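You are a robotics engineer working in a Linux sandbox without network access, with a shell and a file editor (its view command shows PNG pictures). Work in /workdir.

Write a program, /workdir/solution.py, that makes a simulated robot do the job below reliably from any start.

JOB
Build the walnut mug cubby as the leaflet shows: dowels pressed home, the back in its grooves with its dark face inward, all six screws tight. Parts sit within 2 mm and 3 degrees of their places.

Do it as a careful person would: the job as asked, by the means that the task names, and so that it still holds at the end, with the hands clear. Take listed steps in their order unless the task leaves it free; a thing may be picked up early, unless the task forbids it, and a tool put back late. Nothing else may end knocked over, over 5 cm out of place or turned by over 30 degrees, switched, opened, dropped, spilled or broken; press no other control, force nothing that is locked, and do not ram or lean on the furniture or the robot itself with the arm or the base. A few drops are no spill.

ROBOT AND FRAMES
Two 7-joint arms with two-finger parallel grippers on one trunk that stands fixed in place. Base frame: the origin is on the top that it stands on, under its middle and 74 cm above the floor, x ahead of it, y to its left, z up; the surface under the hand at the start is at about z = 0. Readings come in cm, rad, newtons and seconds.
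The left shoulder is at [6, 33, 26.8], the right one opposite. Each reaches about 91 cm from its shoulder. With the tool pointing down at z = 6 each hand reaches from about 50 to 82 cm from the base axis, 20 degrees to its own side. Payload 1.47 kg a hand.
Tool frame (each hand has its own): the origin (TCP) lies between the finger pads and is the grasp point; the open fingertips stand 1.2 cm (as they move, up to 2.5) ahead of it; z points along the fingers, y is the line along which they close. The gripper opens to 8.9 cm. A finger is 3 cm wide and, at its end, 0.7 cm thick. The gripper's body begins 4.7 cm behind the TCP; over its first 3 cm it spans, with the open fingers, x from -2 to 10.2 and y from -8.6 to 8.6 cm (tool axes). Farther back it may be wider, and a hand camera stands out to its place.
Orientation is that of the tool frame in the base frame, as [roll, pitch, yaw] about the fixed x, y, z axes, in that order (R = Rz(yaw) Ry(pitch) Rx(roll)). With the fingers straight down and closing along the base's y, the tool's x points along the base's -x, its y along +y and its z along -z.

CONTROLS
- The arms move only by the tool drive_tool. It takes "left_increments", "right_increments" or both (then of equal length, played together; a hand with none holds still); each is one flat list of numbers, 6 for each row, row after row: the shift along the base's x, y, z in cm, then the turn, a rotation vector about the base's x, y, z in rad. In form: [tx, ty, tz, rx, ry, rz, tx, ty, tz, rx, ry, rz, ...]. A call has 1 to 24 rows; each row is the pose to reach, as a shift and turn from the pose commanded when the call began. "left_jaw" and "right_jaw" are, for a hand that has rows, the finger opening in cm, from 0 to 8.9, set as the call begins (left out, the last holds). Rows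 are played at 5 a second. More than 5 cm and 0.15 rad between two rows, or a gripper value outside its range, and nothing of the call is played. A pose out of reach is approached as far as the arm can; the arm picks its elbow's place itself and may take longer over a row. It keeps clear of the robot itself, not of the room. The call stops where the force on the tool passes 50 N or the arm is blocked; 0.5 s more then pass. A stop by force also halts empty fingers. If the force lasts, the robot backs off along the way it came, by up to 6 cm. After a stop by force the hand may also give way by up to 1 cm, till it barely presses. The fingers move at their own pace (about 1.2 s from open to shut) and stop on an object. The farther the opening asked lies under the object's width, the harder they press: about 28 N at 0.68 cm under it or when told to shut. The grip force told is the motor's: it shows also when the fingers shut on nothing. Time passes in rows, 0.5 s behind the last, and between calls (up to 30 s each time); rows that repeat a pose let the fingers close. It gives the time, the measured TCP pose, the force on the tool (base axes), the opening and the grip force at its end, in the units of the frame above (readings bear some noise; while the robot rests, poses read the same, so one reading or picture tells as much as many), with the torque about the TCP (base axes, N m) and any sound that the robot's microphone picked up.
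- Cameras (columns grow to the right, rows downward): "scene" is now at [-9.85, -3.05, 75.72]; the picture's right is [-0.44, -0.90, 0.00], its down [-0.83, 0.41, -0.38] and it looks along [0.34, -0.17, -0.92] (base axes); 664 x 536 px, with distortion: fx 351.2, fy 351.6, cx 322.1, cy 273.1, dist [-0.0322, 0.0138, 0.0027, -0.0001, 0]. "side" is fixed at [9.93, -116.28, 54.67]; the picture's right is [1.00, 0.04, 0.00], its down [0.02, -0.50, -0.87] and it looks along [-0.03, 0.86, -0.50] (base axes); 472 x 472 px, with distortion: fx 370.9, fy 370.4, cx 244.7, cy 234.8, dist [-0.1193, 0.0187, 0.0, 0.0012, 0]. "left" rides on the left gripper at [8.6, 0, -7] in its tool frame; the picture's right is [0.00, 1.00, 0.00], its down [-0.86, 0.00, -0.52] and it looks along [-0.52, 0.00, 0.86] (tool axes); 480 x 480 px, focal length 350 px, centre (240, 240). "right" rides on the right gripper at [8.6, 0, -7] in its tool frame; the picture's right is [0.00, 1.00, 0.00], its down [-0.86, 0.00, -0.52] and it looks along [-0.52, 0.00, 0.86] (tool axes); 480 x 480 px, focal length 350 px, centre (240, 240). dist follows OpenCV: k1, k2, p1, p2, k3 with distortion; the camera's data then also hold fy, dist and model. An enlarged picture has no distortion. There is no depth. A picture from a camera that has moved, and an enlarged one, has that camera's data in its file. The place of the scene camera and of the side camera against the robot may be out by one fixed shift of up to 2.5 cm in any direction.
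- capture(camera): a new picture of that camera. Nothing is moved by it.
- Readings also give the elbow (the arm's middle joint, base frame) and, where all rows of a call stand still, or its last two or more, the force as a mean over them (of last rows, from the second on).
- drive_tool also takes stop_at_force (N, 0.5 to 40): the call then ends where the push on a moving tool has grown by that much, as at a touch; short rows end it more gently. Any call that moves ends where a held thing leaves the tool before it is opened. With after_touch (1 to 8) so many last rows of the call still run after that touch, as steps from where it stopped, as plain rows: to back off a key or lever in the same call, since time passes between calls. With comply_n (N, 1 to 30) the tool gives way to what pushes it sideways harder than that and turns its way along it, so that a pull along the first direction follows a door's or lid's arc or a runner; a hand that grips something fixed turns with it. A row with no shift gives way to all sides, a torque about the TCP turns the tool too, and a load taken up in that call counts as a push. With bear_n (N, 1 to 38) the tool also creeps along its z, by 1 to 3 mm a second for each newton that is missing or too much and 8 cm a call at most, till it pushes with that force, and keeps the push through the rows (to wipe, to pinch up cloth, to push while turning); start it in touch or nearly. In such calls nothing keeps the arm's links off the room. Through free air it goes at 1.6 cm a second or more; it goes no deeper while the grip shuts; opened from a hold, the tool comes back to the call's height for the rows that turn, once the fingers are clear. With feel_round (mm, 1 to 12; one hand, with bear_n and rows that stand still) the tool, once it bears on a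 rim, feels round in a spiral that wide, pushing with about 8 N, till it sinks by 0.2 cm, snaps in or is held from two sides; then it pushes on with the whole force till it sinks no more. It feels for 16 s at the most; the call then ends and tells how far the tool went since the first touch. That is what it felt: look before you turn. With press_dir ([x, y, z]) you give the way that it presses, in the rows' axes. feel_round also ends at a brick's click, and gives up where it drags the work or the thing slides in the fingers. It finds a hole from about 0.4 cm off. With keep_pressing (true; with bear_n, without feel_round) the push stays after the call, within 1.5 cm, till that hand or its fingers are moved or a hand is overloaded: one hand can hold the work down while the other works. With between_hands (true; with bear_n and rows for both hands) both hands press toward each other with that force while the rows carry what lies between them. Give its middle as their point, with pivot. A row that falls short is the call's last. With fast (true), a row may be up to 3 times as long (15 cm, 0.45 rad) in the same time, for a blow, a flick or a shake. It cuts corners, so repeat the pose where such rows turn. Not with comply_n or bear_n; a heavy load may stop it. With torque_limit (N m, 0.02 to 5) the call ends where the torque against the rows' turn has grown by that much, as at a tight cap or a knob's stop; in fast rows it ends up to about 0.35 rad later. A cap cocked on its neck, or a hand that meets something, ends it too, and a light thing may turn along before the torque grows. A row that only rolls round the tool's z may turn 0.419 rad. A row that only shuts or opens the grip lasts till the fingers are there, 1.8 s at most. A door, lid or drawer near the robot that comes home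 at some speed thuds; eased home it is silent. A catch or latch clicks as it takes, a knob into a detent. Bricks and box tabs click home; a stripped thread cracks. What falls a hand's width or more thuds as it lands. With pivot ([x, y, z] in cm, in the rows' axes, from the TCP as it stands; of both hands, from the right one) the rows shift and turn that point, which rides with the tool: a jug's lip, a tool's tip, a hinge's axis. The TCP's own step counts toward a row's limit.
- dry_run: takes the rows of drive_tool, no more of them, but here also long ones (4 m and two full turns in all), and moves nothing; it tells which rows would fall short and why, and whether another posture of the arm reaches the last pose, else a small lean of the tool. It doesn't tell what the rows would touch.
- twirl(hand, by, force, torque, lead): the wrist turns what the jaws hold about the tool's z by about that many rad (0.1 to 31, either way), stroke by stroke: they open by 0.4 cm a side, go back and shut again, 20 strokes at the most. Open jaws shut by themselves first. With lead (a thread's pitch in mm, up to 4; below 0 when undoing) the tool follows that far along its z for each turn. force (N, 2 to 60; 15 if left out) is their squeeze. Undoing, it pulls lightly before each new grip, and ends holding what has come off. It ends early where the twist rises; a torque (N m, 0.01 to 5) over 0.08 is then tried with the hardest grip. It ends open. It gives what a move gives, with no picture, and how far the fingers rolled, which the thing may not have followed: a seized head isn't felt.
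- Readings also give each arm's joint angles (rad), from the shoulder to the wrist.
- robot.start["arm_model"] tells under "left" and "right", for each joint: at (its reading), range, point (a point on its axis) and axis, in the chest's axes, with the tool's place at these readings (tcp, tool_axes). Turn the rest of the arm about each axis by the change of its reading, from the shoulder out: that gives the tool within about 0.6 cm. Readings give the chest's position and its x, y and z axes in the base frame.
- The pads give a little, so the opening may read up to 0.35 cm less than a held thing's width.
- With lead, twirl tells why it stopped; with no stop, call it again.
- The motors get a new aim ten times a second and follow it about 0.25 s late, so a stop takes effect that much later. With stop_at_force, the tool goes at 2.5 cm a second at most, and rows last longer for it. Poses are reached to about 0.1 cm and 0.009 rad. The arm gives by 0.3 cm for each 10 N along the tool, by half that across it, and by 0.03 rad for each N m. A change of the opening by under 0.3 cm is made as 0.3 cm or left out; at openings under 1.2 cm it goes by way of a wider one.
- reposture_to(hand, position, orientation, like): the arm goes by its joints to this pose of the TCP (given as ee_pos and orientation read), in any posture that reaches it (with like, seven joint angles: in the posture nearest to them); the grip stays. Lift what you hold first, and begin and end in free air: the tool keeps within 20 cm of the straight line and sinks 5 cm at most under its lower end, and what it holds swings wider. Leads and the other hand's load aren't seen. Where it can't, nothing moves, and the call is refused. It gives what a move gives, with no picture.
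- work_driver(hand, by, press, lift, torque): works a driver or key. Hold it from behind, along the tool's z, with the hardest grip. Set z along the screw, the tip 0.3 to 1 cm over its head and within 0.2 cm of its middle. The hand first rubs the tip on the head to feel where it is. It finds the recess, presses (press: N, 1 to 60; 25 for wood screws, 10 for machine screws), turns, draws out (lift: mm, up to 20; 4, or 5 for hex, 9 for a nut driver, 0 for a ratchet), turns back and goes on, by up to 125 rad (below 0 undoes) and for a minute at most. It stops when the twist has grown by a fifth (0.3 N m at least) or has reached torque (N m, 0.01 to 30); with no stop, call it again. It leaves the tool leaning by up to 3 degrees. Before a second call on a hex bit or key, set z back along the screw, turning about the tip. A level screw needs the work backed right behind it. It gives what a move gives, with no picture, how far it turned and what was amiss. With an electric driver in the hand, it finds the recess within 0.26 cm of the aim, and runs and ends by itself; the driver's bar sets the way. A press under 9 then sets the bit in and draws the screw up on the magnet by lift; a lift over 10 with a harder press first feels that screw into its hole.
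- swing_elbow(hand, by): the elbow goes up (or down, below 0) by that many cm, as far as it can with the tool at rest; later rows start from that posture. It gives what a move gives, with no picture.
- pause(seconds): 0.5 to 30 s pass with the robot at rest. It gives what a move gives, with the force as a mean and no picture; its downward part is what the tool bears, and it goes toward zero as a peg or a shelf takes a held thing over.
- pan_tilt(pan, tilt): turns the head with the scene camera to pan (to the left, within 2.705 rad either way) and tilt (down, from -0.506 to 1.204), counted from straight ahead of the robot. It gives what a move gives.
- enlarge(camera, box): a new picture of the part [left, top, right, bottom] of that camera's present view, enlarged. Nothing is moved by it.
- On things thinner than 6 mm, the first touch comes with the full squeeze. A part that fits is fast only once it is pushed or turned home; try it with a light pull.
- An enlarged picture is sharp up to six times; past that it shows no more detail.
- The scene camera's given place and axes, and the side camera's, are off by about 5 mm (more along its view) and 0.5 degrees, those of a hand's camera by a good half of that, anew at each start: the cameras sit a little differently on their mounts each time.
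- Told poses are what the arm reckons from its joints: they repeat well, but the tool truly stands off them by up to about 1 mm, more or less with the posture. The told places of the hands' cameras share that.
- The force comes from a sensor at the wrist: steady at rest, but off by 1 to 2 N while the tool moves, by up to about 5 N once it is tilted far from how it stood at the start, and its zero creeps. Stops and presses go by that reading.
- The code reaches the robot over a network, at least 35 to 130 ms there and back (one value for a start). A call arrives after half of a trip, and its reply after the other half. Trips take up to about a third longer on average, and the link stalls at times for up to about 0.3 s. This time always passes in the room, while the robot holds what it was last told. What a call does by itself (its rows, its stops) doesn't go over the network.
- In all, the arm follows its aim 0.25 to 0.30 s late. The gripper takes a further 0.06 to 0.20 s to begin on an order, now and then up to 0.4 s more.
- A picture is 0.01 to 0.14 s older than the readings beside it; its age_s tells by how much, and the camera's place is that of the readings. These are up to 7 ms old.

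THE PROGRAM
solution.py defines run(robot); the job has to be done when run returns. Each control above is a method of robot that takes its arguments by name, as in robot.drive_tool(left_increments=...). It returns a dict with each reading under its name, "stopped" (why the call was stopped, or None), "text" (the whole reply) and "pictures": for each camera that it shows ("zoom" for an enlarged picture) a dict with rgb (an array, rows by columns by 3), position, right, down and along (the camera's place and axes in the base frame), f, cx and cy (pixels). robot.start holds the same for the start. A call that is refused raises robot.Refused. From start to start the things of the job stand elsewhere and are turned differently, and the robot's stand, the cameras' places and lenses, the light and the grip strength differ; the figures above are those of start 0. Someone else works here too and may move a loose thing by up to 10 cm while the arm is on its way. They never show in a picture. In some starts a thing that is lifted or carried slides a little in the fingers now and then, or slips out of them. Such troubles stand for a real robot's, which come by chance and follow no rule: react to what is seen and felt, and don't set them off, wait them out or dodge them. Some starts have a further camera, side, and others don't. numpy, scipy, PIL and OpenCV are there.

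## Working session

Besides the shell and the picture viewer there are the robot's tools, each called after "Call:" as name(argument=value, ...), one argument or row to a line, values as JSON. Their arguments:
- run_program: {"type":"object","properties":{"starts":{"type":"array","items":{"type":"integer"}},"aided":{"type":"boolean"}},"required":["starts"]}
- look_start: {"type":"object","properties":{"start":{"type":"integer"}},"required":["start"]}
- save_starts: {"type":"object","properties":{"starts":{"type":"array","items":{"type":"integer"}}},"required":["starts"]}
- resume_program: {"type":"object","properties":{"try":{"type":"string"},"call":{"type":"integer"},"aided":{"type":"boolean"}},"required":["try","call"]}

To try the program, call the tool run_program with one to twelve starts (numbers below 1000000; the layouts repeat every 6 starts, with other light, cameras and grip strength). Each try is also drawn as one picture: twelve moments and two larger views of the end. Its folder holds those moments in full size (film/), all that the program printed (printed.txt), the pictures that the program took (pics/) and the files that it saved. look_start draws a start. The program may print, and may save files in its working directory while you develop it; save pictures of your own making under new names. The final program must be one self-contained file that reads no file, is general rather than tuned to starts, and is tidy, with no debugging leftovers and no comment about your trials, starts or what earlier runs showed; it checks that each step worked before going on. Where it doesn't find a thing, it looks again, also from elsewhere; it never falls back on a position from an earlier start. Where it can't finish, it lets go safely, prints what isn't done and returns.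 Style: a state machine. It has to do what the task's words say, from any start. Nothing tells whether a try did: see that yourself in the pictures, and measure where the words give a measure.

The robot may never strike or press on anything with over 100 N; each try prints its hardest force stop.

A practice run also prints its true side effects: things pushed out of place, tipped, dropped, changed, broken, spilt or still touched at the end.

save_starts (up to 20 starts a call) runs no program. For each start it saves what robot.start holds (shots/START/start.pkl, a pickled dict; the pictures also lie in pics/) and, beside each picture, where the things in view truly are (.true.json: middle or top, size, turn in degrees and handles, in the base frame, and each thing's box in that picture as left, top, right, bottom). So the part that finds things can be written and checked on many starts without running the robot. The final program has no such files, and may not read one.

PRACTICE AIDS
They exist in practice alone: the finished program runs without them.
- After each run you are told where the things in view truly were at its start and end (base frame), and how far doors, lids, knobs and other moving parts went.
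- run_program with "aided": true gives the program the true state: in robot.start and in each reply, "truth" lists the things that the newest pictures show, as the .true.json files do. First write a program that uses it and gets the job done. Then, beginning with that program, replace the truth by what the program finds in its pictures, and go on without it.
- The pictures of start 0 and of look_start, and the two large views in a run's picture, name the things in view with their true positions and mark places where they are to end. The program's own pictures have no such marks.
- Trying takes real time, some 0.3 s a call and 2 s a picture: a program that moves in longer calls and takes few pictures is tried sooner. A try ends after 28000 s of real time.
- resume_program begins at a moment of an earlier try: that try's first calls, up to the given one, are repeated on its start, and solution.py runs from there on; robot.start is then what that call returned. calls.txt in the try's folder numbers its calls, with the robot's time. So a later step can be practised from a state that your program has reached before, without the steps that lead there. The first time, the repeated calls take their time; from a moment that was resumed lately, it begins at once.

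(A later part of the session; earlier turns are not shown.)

```bash
cd /workdir/dev; cat -n d_job.py | sed -n 330,750p
```

```text
   330	            hand.rise(0.8)
   331	            deep = sink(*offset) > beside_holes + 0.11
   332	            stuck = self.sticks(hanging)
   333	            hand.touch(shifted(hand.aim, -1.6 * Z), 16, 0.12)
   334	            log("second touch", on_dowels[:3, 3] - hand.T[:3, 3])
   335	            deep = deep and on_dowels[2, 3] - hand.T[2, 3] > beside_holes + 0.36
   336	            stuck = self.sticks(hanging)
   337	            if deep or stuck:
   338	                hand.touch(shifted(hand.aim, -1.6 * Z), 16, 0.12)
   339	                log("third touch", on_dowels[:3, 3] - hand.T[:3, 3])
   340	                hand.release(4)
   341	                self.add_part(part)
   342	                return self.press_upright
   343	        hand.rise(4, 0.5)
   344	        raise Trouble(f"the {part} doesn't go onto its dowels")
   345	
   346	    def sticks(self, hanging):
   347	        """Whether a light pull finds more than the force with which the board hung free."""
   348	        hand = self.main
   349	        hand.drive([shifted(hand.aim, 0.3 * Z)])
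   350	        pull = hanging - hand.weigh()
   351	        log("pull", pull, hand.T[2, 3] - hand.aim[2, 3])
   352	        return pull > 1.3
   353	
   354	    def press_upright(self):
   355	        hand, middle = self.main, (0, PLACE[self.part][1], UPPER)
   356	        hand.rise(max(UPPER + TIP + 3 - hand.T[2, 3], 0))
   357	        if self.again:
   358	            self.approach("cubby", [inverse(self.place["cubby"]) @ self.upright_at(middle)], 8)
   359	        T = self.place["cubby"]
   360	        if not self.press_home(apply(T, middle), self.upright_at(middle)[:3, :3], 36, 0.6 * T[:3, 0]):
   361	            raise Trouble(f"the {self.part} isn't home")
   362	        self.find("cubby")
   363	        return self.next_step()
   364	
   365	    # the back
   366	
   367	    def measure_back(self, reach=0.8):
   368	        """How deep the back's left and right corner lie in their grooves."""
   369	        _, y, z = HALF["back"]
   370	        back = self.measure_over(self.main, (0.5, 0.03, 1, 0.003, 0.08, 0.003), reach)
   371	        return UPPER - apply(back, [(0, y, -z), (0, -y, -z)])[:, 2]
   372	
   373	    def back_at(self, lead, x, y, z, tilt):
   374	        """The tool's pose with the back's leading corner this far from its groove's mouth, and the other one higher."""
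   375	        corner = pose((PLACE["back"][0] + x, lead * (HALF["back"][1] + y), UPPER + z), turn(-lead * tilt * X))
   376	        middle = corner @ pose((0, -lead * HALF["back"][1], HALF["back"][2]))
   377	        return self.place["cubby"] @ middle @ inverse(self.main.held[0])
   378	
   379	    def start_back(self):
   380	        """Works the back's lower corners into the grooves, one after the other."""
   381	        hand = self.main
   382	        if self.again:
   383	            hand.rise(max(self.back_at(1, 0, 0, 4, 0)[2, 3] - hand.T[2, 3], 0), 0.5)
   384	            self.park(self.far)
   385	            self.find("cubby")
   386	        hand.travel(self.back_at(1, 0, 0, 4, 0), self.back_at(1, 0, 0, -14, 0))
   387	        self.watch(self.far, (6.5, 0, 22), [((-14, -8, 44), -X), ((-12, -8, 40), -X)])
   388	        sway = 0.33 * self.place["cubby"][:3, 0]
   389	        for k, x in enumerate((0, 0, 0, 0.1, -0.1, 0.1, -0.1, 0, 0.2, -0.2)):
   390	            lead = (1, -1)[k // 2 % 2]
   391	            self.measure_back(3.0)
   392	            hand.line(self.back_at(lead, x, -0.25, 1.0, 0.03))
   393	            self.measure_back()
   394	            hand.line(self.back_at(lead, x, -0.25, 0.3, 0.03))
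   395	            hand.wiggle(self.back_at(lead, x, -0.25, -0.6, 0.035), sway)
   396	            if self.measure_back()[(1 - lead) // 2] > 0.3:
   397	                hand.follow([self.back_at(lead, x, 0.25, -0.6, 0.03)], 0.15)
   398	                for z, tilt in ((-0.75, 0.024), (-0.85, 0.016), (-1.0, 0.009)):
   399	                    hand.wiggle(self.back_at(lead, x, 0.25, z, tilt), sway)
   400	                if self.measure_back(1.5).min() > 0.25:
   401	                    return self.lower_back
   402	            hand.rise(2.5, 0.5)
   403	        raise Trouble("the back doesn't find its grooves")
   404	
   405	    def lower_back(self):
   406	        """Leads the back down its grooves as far as the fingers clear the divider, and lets it slide home."""
   407	        hand = self.main
   408	        self.park(self.far)
   409	        low = self.back_at(1, 0, 0, -14, 0)
   410	        low = shifted(low, (UPPER + TIP + 0.2 - low[2, 3]) * Z)
   411	        for goal in (self.back_at(1, 0, 0, -3, 0), self.back_at(1, 0, 0, -8, 0), low):
   412	            if goal[2, 3] < hand.T[2, 3]:
   413	                hand.touch(goal, 12)
   414	                log("lowering", hand.T[2, 3] - goal[2, 3], hand.force)
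   415	        if hand.T[2, 3] > low[2, 3] + 3:
   416	            return self.start_back
   417	        hand.release(1.2)
   418	        self.add_part("back")
   419	        return self.seat_back
   420	
   421	    def seat_back(self):
   422	        """Presses the back's upper edge down on both sides of the divider."""
   423	        hand, (x, _, z) = self.main, np.add(PLACE["back"], (0, 0, HALF["back"][2]))
   424	        hand.rise(max(z + TIP + 7 - hand.T[2, 3], 0))
   425	        if self.again:
   426	            self.find("cubby")
   427	        if max(self.height_at((x, y, z), 16 if self.again else 8, 4.5) for y in (8, -8)) > 0.1:
   428	            raise Trouble("the back isn't home")
   429	        return self.next_step()
   430	
   431	    # the top
   432	
   433	    def pass_top(self):
   434	        side = self.main.side
   435	        grip = aimed((-7.1, -9.3 * side, 0), (np.cos(rad(55)), side * np.sin(rad(55)), 0), -X)
   436	        self.hand_over(self.main, [flat(38, 0, rad(55) * side, 44), flat(36, 8 * side, rad(60) * side, 44)], grip)
   437	        return self.turn_top
   438	
   439	    def turn_top(self):
   440	        self.park(self.main)
   441	        for posture in WRIST_TURN:
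   442	            self.far.take_posture(posture)
   443	        return self.lay_top
   444	
   445	    def top_at(self, x, y, z):
   446	        return self.place["cubby"] @ pose(np.add(PLACE["top"], (x, y, z))) @ inverse(self.far.held[0])
   447	
   448	    def measure_top(self):
   449	        """How far the held top is off its place; the cubby is taken as known, as the top hides it."""
   450	        return difference(pose(PLACE["top"]), self.measure_over(self.far, TOP_SPREAD, 0.5, (1e-4,) * 3))
   451	
   452	    def way_out(self, T):
   453	        """The far hand's way from the top's front edge into free air."""
   454	        return [shifted(drawn_back(T, 6.5), by) for by in ((0, 0, 0), (0, 0, 7), (3, -5 * self.main.side, 11))]
   455	
   456	    def lay_top(self):
   457	        """Lays the top on the back's edge and slides it on until its groove drops over that."""
   458	        hand, side = self.far, self.main.side
   459	        if self.again:
   460	            hand.rise(max(self.top_at(0, 0, 4)[2, 3] - hand.T[2, 3], 0), 0.5)
   461	            hand.take_posture(WRIST_TURN[-1])
   462	            self.find("cubby")
   463	            self.park(self.main)
   464	        home = self.top_at(0, 0, 0)
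   465	        hand.travel(self.top_at(-2.5, -3 * side, 4), self.top_at(0, 0, 2), home, *self.way_out(home))
   466	        self.watch(self.main, (0, -1, UPPER), [((4, 2, 55), X), ((4, 4, 55), Y)])
   467	        self.measure_over(hand, TOP_SPREAD, 3.0)
   468	        for z in (2.0, 1.0):
   469	            hand.line(self.top_at(-0.45, 0, z))
   470	            self.measure_top()
   471	        axes = self.place["cubby"][:3, :3]
   472	        hand.touch(self.top_at(-0.45, 0, 0.05), 9, 0.15)
   473	        off = self.measure_top()
   474	        for goal, twist in ((0.2, 0), (-0.35, 0), (0.3, 0.004), (-0.4, -0.004), (0.45, 0), (-0.5, 0.008), (0.5, -0.008), (-0.5, 0)):
   475	            T = turned(hand.aim, (twist - off[5]) * Z, apply(self.place["cubby"], PLACE["top"]))
   476	            hand.touch(shifted(T, axes @ (goal - off[0], -off[1], 0)), 11, 0.1)
   477	            off = self.measure_top()
   478	            if off[2] < 0.3 and abs(off[4]) < 0.011:
   479	                break
   480	        else:
   481	            raise Trouble("the top's groove doesn't go over the back")
   482	        for _ in range(4):
   483	            if abs(off[1]) < 0.05:
   484	                break
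   485	            hand.drive([shifted(hand.aim, axes @ (0, -off[1], 0))] * 3)
   486	            off = self.measure_top()
   487	        hand.release(3.2)
   488	        self.add_part("top")
   489	        return self.leave_top
   490	
   491	    def leave_top(self):
   492	        hand = self.far
   493	        if not self.again:
   494	            for T, pace in zip(self.way_out(hand.aim), (0.8, 3, 3)):
   495	                hand.line(T, pace)
   496	        self.park(hand)
   497	        return self.true_top
   498	
   499	    def push_flush(self, point, direction):
   500	        """Pushes the top with the side of the shut fingers until these also meet the upright under it."""
   501	        hand, T = self.main, self.place["cubby"]
   502	        direction = T[:3, :3] @ direction
   503	        options = [aimed(apply(T, point) - 1.55 * direction, -Z, s * direction) for s in (-1, 1)]
   504	        ways = [[shifted(flush, 6 * Z - 2 * direction), shifted(flush, -2 * direction), shifted(flush, 0.5 * direction)]
   505	                for flush in options]
   506	        above, beside, beyond = ways[hand.choose(ways)]
   507	        hand.jaw(0)
   508	        hand.travel(above, beside, beyond)
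   509	        if not hand.touch(beside, 5):
   510	            hand.touch(beyond, 5, 0.1)
   511	        hand.line(beside, 1.0)
   512	        hand.line(above)
   513	
   514	    def true_top(self):
   515	        """Checks that the top lies flush and down on the uprights, and nudges it where it doesn't."""
   516	        self.main.jaw(WIDE_OPEN)
   517	        if self.again:
   518	            self.find("cubby")
   519	        x, y, yaw = self.measure_laid_top()
   520	        pushes = [((7.5 * np.sign(off), end, TOP), -np.sign(off) * X)
   521	                  for end in (16.2, -16.2) for off in [x - yaw * end] if abs(off) > 0.16 + 0.02 * self.tries]
   522	        pushes += [((0, 17 * np.sign(y), TOP), -np.sign(y) * Y)] * bool(abs(y) > 0.1 + 0.02 * self.tries)
   523	        for point, direction in pushes:
   524	            self.push_flush(point, direction)
   525	        if pushes or self.height_at((4.5, 0, TOP), 12) > 0.12:
   526	            return self.true_top
   527	        return self.next_step()
   528	
   529	    # the screws
   530	
   531	    def fetch_driver(self):
   532	        """Takes the driver from above, along the way it leans in its hole."""
   533	        hand = self.main
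   534	        self.find("block")
   535	        hand.jaw(6.5)
   536	        self.find_driver()
   537	        T = self.place["driver"]
   538	        if self.holster is None:
   539	            self.holster = inverse(self.place["block"]) @ T
   540	        top, foot = apply(T, DRIVER_TOP * Z), apply(self.place["block"] @ self.holster, BLOCK_TOP / 2 * Z)
   541	        grip = aimed(top, foot - top, T[:3, 0]) @ pose(DRIVER_HOLD * Z)
   542	        hand.travel(drawn_back(grip, 8), grip, shifted(grip, 21 * Z))
   543	        if (hand.touch(grip, 6) and hand.T[2, 3] > grip[2, 3] + 0.5) or not hand.grasp(4.2):
   544	            hand.jaw(6.5)
   545	            hand.rise(8)
   546	            raise Trouble("the fingers don't get the driver")
   547	        self.driver = pose((hand.T[2, 3] - DRIVER_TIP) * Z)
   548	        del self.place["driver"], self.cell.boxes["driver"]
   549	        self.carry_driver(False)
   550	        return self.lift_driver
   551	
   552	    def lift_driver(self):
   553	        hand = self.main
   554	        hand.rise(max(12 - apply(hand.T, self.tip)[2], 0), 1.0)
   555	        hand.rise(9 - 7 * self.again)
   556	        self.gauge_driver(0.2, 0.002)
   557	        return self.next_step()
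   558	
   559	    @property
   560	    def bit(self):
   561	        """The pose of the driver's bit in the tool's frame."""
   562	        return shifted(self.driver, self.bit_error)
   563	
   564	    @property
   565	    def tip(self):
   566	        return self.bit[:3, 3]
   567	
   568	    def carry_driver(self, screw_on):
   569	        hand, self.screw_on = self.main, screw_on
   570	        hand.carry(self.driver @ DRIVER_BODY[0], DRIVER_BODY[1])
   571	        balls = ((9, 2.5), (6, 1), (4, 1), (2, 1), (0.5 - SCREW * screw_on, 0.5))
   572	        hand.load = np.r_[hand.load, [(*apply(self.bit, -back * Z), radius) for back, radius in balls]]
   573	
   574	    def gauge_driver(self, shift=0.001, tilt=0.03):
   575	        """Sees how the driver has slid or tilted in the fingers."""
   576	        view = self.main.look(apply(self.main.T @ self.driver, [(2.1, -2.1, -12.5), (2.1, 2.1, -12.5)]))
   577	        self.driver = driver_pose(view, self.driver, shift, tilt)
   578	        log("bit at", self.bit)
   579	        self.carry_driver(self.screw_on)
   580	
   581	    def look_at_bit(self, *points):
   582	        self.gauge_driver()
   583	        return self.main.look([*apply(self.main.T @ self.bit, [-5 * Z, 0 * Z]), *points], 2.2)
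   584	
   585	    def bit_over(self, thing, point, above, headings=None, roll=0.0):
   586	        """Takes the bit over a point of a thing; gives the pose that the bit is to have there, and a view of both."""
   587	        bit = self.bit
   588	        options = [flat(*point[:2], heading, point[2]) @ aimed((0, 0, 0), -Z, X) @ inverse(bit)
   589	                   for heading in headings or self.outward(thing, point, 8)]
   590	        T, _ = self.approach(thing, options, above, roll)
   591	        return T @ bit, self.look_at_bit(apply(self.place[thing], point))
   592	
   593	    def bit_to(self, T, above):
   594	        self.main.line(shifted(T, above * Z) @ inverse(self.bit))
   595	
   596	    def work_driver(self, **options):
   597	        """Lets the driver work, notes where it ended and draws it straight up."""
   598	        hand = self.main
   599	        self.stalled = bool(self.cell.call("work_driver", hand=hand.name, **options)["stopped"])
   600	        hand.aim = self.worked = hand.T
   601	        log("worked", self.cell.reply["stopped"], "bit at", apply(hand.T, self.tip), "yaw", yaw_of(hand.T), hand.q)
   602	        hand.rise(5, 1.0)
   603	
   604	    def fetch_screw(self):
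   605	        """Draws a screw out of the stand on the bit's magnet."""
   606	        if self.again and screw_hangs(self.look_at_bit(), self.bit):
   607	            return self.carry_screw()
   608	        slide = self.tip[2] + DRIVER_HOLD + DRIVER_TIP - DRIVER_TOP
   609	        if slide > 1.5 or np.linalg.norm(turn_vector(self.bit[:3, :3])) > 0.045:
   610	            return self.return_driver
   611	        self.screws.insert(0, self.screws.pop())
   612	        head = (*self.screws[0], SCREW_HEAD)
   613	        T, view = self.bit_over("stand", head, 3.5, roll=SEEKING_TURN)
   614	        off = screw_head(view, apply(self.place["stand"], head))
   615	        if off is None:
   616	            raise Trouble("the screw isn't seen in the stand")
   617	        self.bit_to(shifted(T, off), 0.55)
   618	        self.work_driver(by=1.0, press=6, lift=20)
   619	        if screw_hangs(self.look_at_bit(), self.bit):
   620	            return self.carry_screw()
   621	        return self.return_driver if self.tries == 3 else self.fetch_screw
   622	
   623	    def carry_screw(self):
   624	        del self.screws[0]
   625	        self.carry_driver(True)
   626	        return self.drive_screw
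   627	
   628	    def drive_screw(self):
   629	        T, view = self.bit_over("cubby", np.add(self.hole, (0, 0, SCREW - 0.25)), 4)
   630	        if not screw_hangs(view, self.bit):
   631	            return self.screw_dropped()
   632	        self.bit_to(T, 0.5)
   633	        self.work_driver(by=60.0, press=25, lift=15)
   634	        return self.check_screw
   635	
   636	    def screw_dropped(self):
   637	        print("A screw has dropped off the bit.")
   638	        self.carry_driver(False)
   639	        return self.fetch_screw if self.screws else self.give_up
   640	
   641	    def check_screw(self):
   642	        """A screw is tight when the driver came to a stand with it and its head lies flush in the top."""
   643	        hole = apply(self.place["cubby"], self.hole)
   644	        view = self.look_at_bit(hole)
   645	        if screw_hangs(view, self.bit):
   646	            return self.drive_screw
   647	        self.carry_driver(False)
   648	        ended, height = apply(self.worked, self.tip), head_height(view, hole)
   649	        log("head", height, "ended", ended[2] - TOP)
   650	        if self.stalled and ended[2] < TOP + 0.35 and height is not None and height < 0.4:
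   651	            off = screw_head(view, hole)
   652	            if off is not None:
   653	                log("bit off", (hole + off - ended) * (1, 1, 0) @ self.worked[:3, :3])
   654	                self.bit_error += 0.6 * np.clip(hole + off - ended, -0.3, 0.3) * (1, 1, 0) @ self.worked[:3, :3]
   655	            self.filled.append(self.hole)
   656	            return self.next_step()
   657	        T, view = self.bit_over("cubby", self.hole, 5)
   658	        height = head_height(view, T[:3, 3])
   659	        if height is None:
   660	            return self.screw_dropped()
   661	        self.bit_to(T, height + 0.6)
   662	        self.work_driver(by=60.0, press=30, lift=4)
   663	        return self.check_screw
   664	
   665	    def return_driver(self):
   666	        """Stands the driver in its hole in the block."""
   667	        hand, hole = self.main, np.r_[self.holster[:2, 3], BLOCK_TOP]
   668	        T, view = self.bit_over("block", hole, 14, [yaw_of(self.holster)])
   669	        self.bit_to(T, 4)
   670	        view = self.look_at_bit(T[:3, 3])
   671	        off = spot_offset(view, T[:3, 3], BLOCK_HOLE, view.grey)
   672	        T = T if off is None else shifted(T, off)
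   673	        self.bit_to(T, 1)
   674	        home = shifted(T, (DRIVER_TIP - BLOCK_TOP) * Z) @ inverse(self.bit)
   675	        hand.touch(shifted(home, -0.4 * Z), 6, 0.4)
   676	        log("holstered", hand.T[:3, 3] - home[:3, 3], hand.force)
   677	        if hand.T[2, 3] > home[2, 3] + 1:
   678	            hand.rise(14)
   679	            raise Trouble("the driver doesn't go into its hole")
   680	        hand.release(6.5)
   681	        self.driver = None
   682	        self.note("driver", flat(*T[:2, 3], yaw_of(T)))
   683	        hand.rise(9)
   684	        self.find_driver()
   685	        return self.next_step()
   686	
   687	    # the end
   688	
   689	    def finish(self):
   690	        """A last look from above shows the six heads in the top."""
   691	        self.main.jaw(WIDE_OPEN)
   692	        view = self.find("cubby")
   693	        heads = apply(self.place["cubby"], SCREW_HOLES)
   694	        for hole, head, in_sight in zip(SCREW_HOLES, heads, view.sees(heads)):
   695	            if in_sight and screw_head(view, head) is None:
   696	                print(f"The head of the screw at {hole[:2]} isn't seen.")
   697	        print("The cubby is built.")
   698	
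   699	    def recover(self, state, trouble):
   700	        """Gives the state to go on with after a step did not work out."""
   701	        print(f"{state.__name__}: {trouble}")
   702	        log("TROUBLE", state.__name__, trouble, self.cell.reply["stopped"])
   703	        if state == self.give_up:
   704	            return None
   705	        if isinstance(trouble, Astray):
   706	            self.pending = state
   707	            return self.square_up
   708	        return self.give_up if isinstance(trouble, Lost) else state
   709	
   710	    def set_down(self, hand):
   711	        """Lays what a hand holds on a free part of the table."""
   712	        ends, ways = sorted(self.place[thing][1, 3] for thing in ("rack", "block")), []
   713	        for pitch in rad((35, 60, 90)):
   714	            for spot in [(x, y, 0) for y in np.linspace(*ends, 7) for x in (20, 34, 48)]:
   715	                away = unit(spot - hand.base)
   716	                T = aimed(spot, np.cos(pitch) * away - np.sin(pitch) * Z, np.cross(Z, away))
   717	                T = shifted(T, (hand.load[:, 3] - apply(T, hand.load[:, :3])[:, 2]).max() * Z)
   718	                ways.append([shifted(T, 2 * Z), T, drawn_back(T, 7)])
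   719	        above, low, out = ways[hand.choose(ways)]
   720	        hand.travel(above, low, out)
   721	        hand.touch(shifted(low, -Z), 4)
   722	        hand.release(WIDE_OPEN)
   723	        hand.line(out)
   724	
   725	    def give_up(self):
   726	        """Puts down what the hands hold, takes them clear and tells what is left to do."""
   727	        for hand in self.cell.hands:
   728	            steps = [self.return_driver] * bool(hand.held and self.driver is not None)
   729	            for step in steps + [lambda: hand.held and self.set_down(hand), lambda: self.park(hand)]:
   730	                try:
   731	                    step()
   732	                except (Trouble, self.cell.robot.Refused) as trouble:
   733	                    print(f"While letting go: {trouble}")
   734	        counts = [sum(hole not in self.filled for hole in holes) for holes in (sum(HOLES.values(), []), SCREW_HOLES)]
   735	        print(f"Not done: {counts[0]} dowels, {counts[1]} screws, parts {[part for part in PLACE if part not in self.built]}")
   736	
   737	
   738	def run(robot):
   739	    job = Job(robot)
   740	    state = job.survey
   741	    while state:
   742	        state = job.enter(state)
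   743	        try:
   744	            state = state()
   745	        except (Trouble, robot.Refused) as trouble:
   746	            state = job.recover(state, trouble)
```

```bash
cd /workdir/dev; cat -n c_table.py
```

```text
     1	
     2	
     3	# ---------------------------------------------------------------- the things on the table
     4	
     5	class Table:
     6	    """What is known of the things on the table, and the ways to look for them.
     7	
     8	    The main hand is the one before which the kit lies; the other one is the far hand."""
     9	
    10	    def __init__(self, robot):
    11	        self.cell = Cell(robot)
    12	        self.main, self.far = self.cell.hands
    13	        self.place = {}
    14	        self.racked, self.built, self.filled = list(SLOT), ["bottom"], []
    15	
    16	    def shapes(self, thing):
    17	        """The boxes that a thing consists of, in its own frame."""
    18	        if thing == "rack":
    19	            return RACK_BASE + [(in_rack(part), HALF[part]) for part in self.racked]
    20	        if thing == "cubby":
    21	            return [(pose(PLACE[part]), HALF[part]) for part in self.built]
    22	        return {"stand": [STAND], "block": [BLOCK], "driver": [DRIVER], "leaflet": LEAFLET_STEPS}[thing]
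    23	
    24	    def boxes(self, *things):
    25	        return [(self.place[thing] @ T, half) for thing in things if thing in self.place for T, half in self.shapes(thing)]
    26	
    27	    def loads(self):
    28	        return [(hand.T @ hand.held[0], hand.held[1]) for hand in self.cell.hands if hand.held]
    29	
    30	    def hiders(self, *but):
    31	        return self.boxes(*(thing for thing in self.place if thing not in ("leaflet", *but)))
    32	
    33	    def note(self, thing, T=None):
    34	        """Keeps where a thing stands, for the arms to stay clear of it."""
    35	        self.place[thing] = T = self.place[thing] if T is None else T
    36	        extra = {"stand": [STAND_PINS], "block": [BLOCK_TOOLS]}.get(thing, [])
    37	        self.cell.boxes[thing] = self.boxes(thing) + [(T @ B, half) for B, half in extra]
    38	
    39	    def add_part(self, part):
    40	        self.built.append(part)
    41	        self.note("cubby")
    42	
    43	    def search(self, thing, views, near=None, within=13.0):
    44	        """Looks for a thing's shape in the views, all over the table or near a point; tells whether it is there."""
    45	        colour, low, high, yaws, spacing, least = SEARCH[thing]
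    46	        if near is not None:
    47	            low, high = near[:2] - within, near[:2] + within
    48	        solids = [LEAFLET] if thing == "leaflet" else [corners(*box) for box in self.shapes(thing)]
    49	        hiders = self.boxes(*(other for other in ("rack", "driver") if other != thing)) + self.loads()
    50	        hiders += self.boxes("block") if thing == "stand" else []
    51	        T, score = Silhouettes(views, colour, solids, hiders).find(low, high, rad(yaws), spacing)
    52	        log("search", thing, T, score)
    53	        if score > least:
    54	            self.note(thing, T)
    55	        return score > least
    56	
    57	    def sightings(self, thing, view, camera=None):
    58	        """A thing's outline, and the cubby's free holes; the numbers are its shift and turn on the table."""
    59	        T, hiders, shapes = self.place[thing], self.hiders(thing) + self.loads(), self.shapes(thing)
    60	        if thing == "rack" and "back" in self.racked:  # the thin back may lean in its slot
    61	            B, half = shapes.pop(len(RACK_BASE) + self.racked.index("back"))
    62	            hiders.append((T @ B, np.add(half, (0.8, 0, 0))))
    63	        holes = SCREW_HOLES if "top" in self.built else [hole for part in HOLES for hole in HOLES[part]]
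    64	        holes = [hole for hole in holes if hole not in self.filled and thing == "cubby"]
    65	        return [Sighting(view, lambda n: T @ flat(*n[:3]), shapes, hiders, rings, camera=camera)
    66	                for rings in [None] + [ring_outline(holes, HOLE_RADIUS)] * bool(holes)]
    67	
    68	    def track(self, thing, view, least=0.5, doubt=0.15):
    69	        """Makes a thing's place exact; tells whether it stands about where it stood."""
    70	        fit = Fit(self.sightings(thing, view), (0.5, 0.5, 0.03), 1.0)
    71	        share = fit.share(0.25 if thing == "rack" else 0.1)
    72	        log("track", thing, fit.numbers * (1, 1, 57.3), "share", share, fit.supports, "doubt", fit.doubt)
    73	        if share < least or fit.doubt[:2].max() > doubt:
    74	            return False
    75	        self.note(thing, self.place[thing] @ flat(*fit.numbers))
    76	        return True
    77	
    78	    def find(self, thing):
    79	        """Looks for a thing from high above, from several places if need be."""
    80	        hand, middle = self.main, self.place[thing][:3, 3]
    81	        for offset in ((0, 0), (8, 8), (8, -8)):
    82	            eye = np.r_[np.array([max(middle[0], 26), middle[1]]) + offset, 52 + 6 * ("top" in self.built)]
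    83	            options = [viewpoint(eye, middle, X)]
    84	            if hand.held:  # the load hides the middle of the picture
    85	                sides = [self.place[thing][:3, :3] @ turn(heading * Z) @ X for heading in self.outward(thing, (0, 0), 6)]
    86	                options = [aimed(np.r_[middle[:2] + np.divide(offset, 2), 48], -Z, side) for side in sides]
    87	            hand.travel(options[hand.choose([[option] for option in options])])
    88	            view = hand.look()
    89	            if self.track(thing, view) or (self.search(thing, [view], middle) and self.track(thing, view)):
    90	                return view
    91	        raise Trouble(f"the {thing} is not to be seen")
    92	
    93	    def find_driver(self):
    94	        """Finds the middle and the turn of the driver's square upper end, from straight above."""
    95	        hand = self.main
    96	        for _ in range(4):
    97	            T = self.place["driver"]
    98	            hand.travel(viewpoint(T[:3, 3] + 50 * Z, T[:3, 3], X))
    99	            view = hand.look(apply(T, (0, 0, DRIVER_TOP)), 6)
   100	            patches = cv2.findContours(is_yellow(view).astype(np.uint8), cv2.RETR_EXTERNAL, cv2.CHAIN_APPROX_NONE)[0]
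   101	            outline = max(patches, key=cv2.contourArea, default=np.zeros((1, 1, 2)))[:, 0] + 0.5
   102	            middle, size, angle = cv2.minAreaRect(view.at_height(outline, DRIVER_TOP - 0.5)[:, :2].astype(np.float32))
   103	            log("driver", middle, size, angle)
   104	            if np.abs(np.subtract(size, 4.2)).max() < 0.35:
   105	                self.note("driver", flat(*middle, yaw_of(T) + wrap(4 * (rad(angle) - yaw_of(T))) / 4))
   106	                return
   107	            if not self.search("driver", [hand.look()], T[:3, 3]):
   108	                break
   109	        raise Trouble("the driver is not to be seen")
   110	
   111	    def approach(self, thing, options, above, roll=0.0):
   112	        """Takes the main hand over the best of some poses in a thing's frame and looks; gives that pose and the view.
   113	
   114	        At that pose the hand will have room to roll by this angle."""
   115	        hand = self.main
   116	        for least, doubt in ((0.5, 0.15), (0.4, 1), (0.3, 1), (0.3, 1)):
   117	            targets = [self.place[thing] @ option for option in options]
   118	            ways = [[drawn_back(T, above), T] + [T @ flat(0, 0, roll, z) for z in (0, -7) if roll] for T in targets]
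   119	            best = hand.choose(ways)
   120	            hand.travel(*ways[best])
   121	            view = hand.look()
   122	            if not self.track(thing, view, least, doubt):
   123	                self.find(thing)
   124	                if thing == "cubby" and len(self.built) == 1 and self.off_site()[1].max() > 2:
   125	                    raise Astray("the bottom has been moved")
   126	            elif np.linalg.norm((self.place[thing] @ options[best] - targets[best])[:3, 3]) < 1.2:
   127	                return self.place[thing] @ options[best], view
   128	        raise Trouble(f"the {thing} doesn't keep its place")
   129	
   130	    def outward(self, thing, point, count):
   131	        """Headings in a thing's frame, those first that point away from the main arm's base."""
   132	        away = np.array(point[:2]) - apply(inverse(self.place[thing]), self.main.base)[:2]
   133	        return sorted(np.arange(count) * 2 * np.pi / count, key=lambda h: -away @ (np.cos(h), np.sin(h)))
   134	
   135	    def watch(self, hand, target, eyes):
   136	        """Takes a hand's camera to one of some eyes, with their upward sides; y counts toward the main arm's side."""
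   137	        T = self.place["cubby"] @ np.diag((1, self.main.side, 1, 1))
   138	        options = [viewpoint(apply(T, eye), apply(T, target), T[:3, :3] @ up) for eye, up in eyes]
   139	        hand.travel(options[hand.choose([[option] for option in options])])
   140	
   141	    def park(self, hand):
   142	        """Takes a hand up and away, with its arm's broad shoulder turned from where the other one works."""
   143	        away = np.array((24, 8 * hand.side, 47) if hand is self.main else (-14, 52 * hand.side, 40))
   144	        posture = hand.travel(aimed(hand.base + away, -Z, away))
   145	        if abs(hand.q[0] - posture[0]) > 0.2:
   146	            hand.reposture(posture)
   147	
   148	    def building_site(self):
   149	        """Where both arms can work on the cubby and nothing stands in its way."""
   150	        side, others = self.main.side, self.boxes("rack", "block", "stand", "leaflet")
   151	        rim = np.array([(x, y, 1) for x in np.linspace(-7.5, 7.5, 5) for y in np.linspace(-17, 17, 9)])
   152	
   153	        def cost(T):
   154	            gap = min(box_distance(apply(T, rim), B, half).min() for B, half in others)
   155	            reach = np.linalg.norm(apply(T, (-4.8, 16.2 * side, 0)) - self.main.base)
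   156	            return np.hypot(T[0, 3] - 28.5, (T[1, 3] - 24 * side) / 1.5) + 2 * max(3.5 - gap, 0) + 2 * max(16.5 - reach, 0)
   157	
   158	        sites = [flat(x, y * side, rad(32.5 - x) * side) for x in np.arange(26.5, 30, 0.5) for y in np.arange(20, 28, 0.5)]
   159	        return min(sites, key=cost)
   160	
   161	    def off_site(self):
   162	        """The middle and the ends of the bottom's face, and how far each lies from its place on the building site."""
   163	        spots = np.array([(0, 0, THICK), (0, 11, THICK), (0, -11, THICK)])
   164	        return spots, np.linalg.norm(apply(self.building_site(), spots) - apply(self.place["cubby"], spots), axis=1)
   165	
   166	    def locate_in_rack(self, part, view):
   167	        """The pose of one board in the rack, where it has some play."""
   168	        rack, slot = self.place["rack"], pose((0, SLOT[part], 2))
   169	        others = [(rack @ B, half) for B, half in RACK_BASE + [(in_rack(p), HALF[p]) for p in self.racked if p != part]]
   170	        board = Sighting(view, lambda n: rack @ slot @ moved(np.eye(4), n[:6]) @ inverse(slot) @ in_rack(part),
   171	                         [(np.eye(4), HALF[part])], others + self.boxes("cubby"))
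   172	        fit = Fit([board], (0.5, 0.15, 0.05, 0.03, 0.002, 0.015), 1.3)
   173	        log("in rack", part, fit.numbers, fit.support, fit.doubt)
   174	        if fit.share(0.1) < 0.5:
   175	            raise Trouble(f"the {part} isn't seen in the rack")
   176	        return board.place(fit.numbers)
   177	
   178	    def measure_held(self, holder, views):
   179	        """Finds how a board lies in a hand, which these views show."""
   180	        (T, half), tool = holder.held, holder.tool_in(views[0])
   181	        best, found = 0.6, None
   182	        for reach, slide, twist in [(2.0, 0.4, 0)] + [(3.5, 1.5, twist) for twist in (0, 0.2, -0.2, 0.4, -0.4, 0.6, -0.6)]:
   183	            B = pose(R=turn(twist * Y)) @ T
   184	            sightings = [Sighting(view, lambda n: tool @ moved(np.eye(4), n[:6]) @ B, [(np.eye(4), half)], self.hiders())
   185	                         for view in views]
   186	            fit = Fit(sightings, (slide, 0.15, slide, 0.015, 0.08, 0.008), reach)
   187	            share = fit.share(0.08)
   188	            log("held", holder.name, twist, fit.numbers, "share", share, fit.support, "doubt", fit.doubt)
   189	            if share > best:
   190	                best, found = share, moved(np.eye(4), fit.numbers) @ B
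   191	            if best > 0.75:
   192	                break
   193	        if found is None:
   194	            raise Trouble(f"the board isn't seen in the {holder.name} hand")
   195	        holder.carry(found, half)
   196	        if np.linalg.norm((found - T)[:3, 3]) > 3:
   197	            raise Trouble(f"the board has shifted in the {holder.name} hand")
   198	
   199	    def measure_over(self, holder, spread, reach, cubby_spread=(0.2, 0.2, 0.006)):
   200	        """The other hand's camera sees how a board lies in the holder's fingers; gives its pose in the cubby's frame."""
   201	        T, tool, (B, half), view = self.place["cubby"], holder.T, holder.held, holder.other.look()
   202	        gripper = [(tool @ pose((0, 0, -3)), (1.7, 2.3, 5.7)), (tool @ pose((0, 0, -12)), (6, 6, 8))]
   203	        mount = np.repeat((0.3, 0.006), 3) * (1 if holder is self.main else 0.1)
   204	
   205	        def camera(n):
   206	            return view.T @ moved(np.eye(4), n[9:15])
   207	
   208	        board = Sighting(view, lambda n: tool @ moved(np.eye(4), n[:6]) @ B, [(np.eye(4), half)],
   209	                         self.hiders("driver") + gripper, camera=camera)
   210	        cubby = Sighting(view, lambda n: T @ flat(*n[6:9]), self.shapes("cubby"),
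   211	                         self.hiders("cubby", "driver") + self.loads() + gripper, camera=camera)
   212	        fit = Fit([board, cubby], (*spread, *cubby_spread, *mount), reach)
   213	        relative = inverse(cubby.place(fit.numbers)) @ board.place(fit.numbers)
   214	        log("over", fit.numbers[:9], fit.supports, cubby.expected, relative, fit.doubt[:9])
   215	        if fit.supports[0] < 0.5 or (fit.supports[1] < 0.5 and cubby.expected > 20 and cubby_spread[0] > 0.01):
   216	            raise Trouble("the board isn't seen over the cubby")
   217	        holder.carry(moved(np.eye(4), fit.numbers[:6]) @ B, half)
   218	        self.note("cubby", cubby.place(fit.numbers))
   219	        return relative
   220	
   221	    def measure_laid_top(self):
   222	        """The shift and turn by which the loose top lies off the uprights, as seen from behind and from one end."""
   223	        T, views = self.place["cubby"], []
   224	        for eyes in ([((22, 10, 45), X)], [((0, 25, 48), Y), ((4, 25, 48), X)]):
   225	            self.watch(self.main, (0, 0, 15), eyes)
   226	            views.append(self.main.look())
   227	        *frame, top = self.shapes("cubby")
   228	        sightings = [Sighting(view, place, boxes, self.hiders("cubby") + [(T @ B, half) for B, half in rest])
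   229	                     for view in views for place, boxes, rest in ((lambda n: T @ flat(*n[:3]), frame, [top]),
   230	                                                                  (lambda n: T @ flat(*n[:3]) @ flat(*n[3:6]), [top], frame))]
   231	        fit = Fit(sightings, (0.3, 0.3, 0.01, 0.5, 0.5, 0.02), 1.5)
   232	        log("laid top", fit.numbers, fit.supports, fit.doubt)
   233	        if fit.share(0.15) < 0.6:
   234	            raise Trouble("the top isn't seen on the cubby")
   235	        self.note("cubby", T @ flat(*fit.numbers[:3]))
   236	        return fit.numbers[3:]
```

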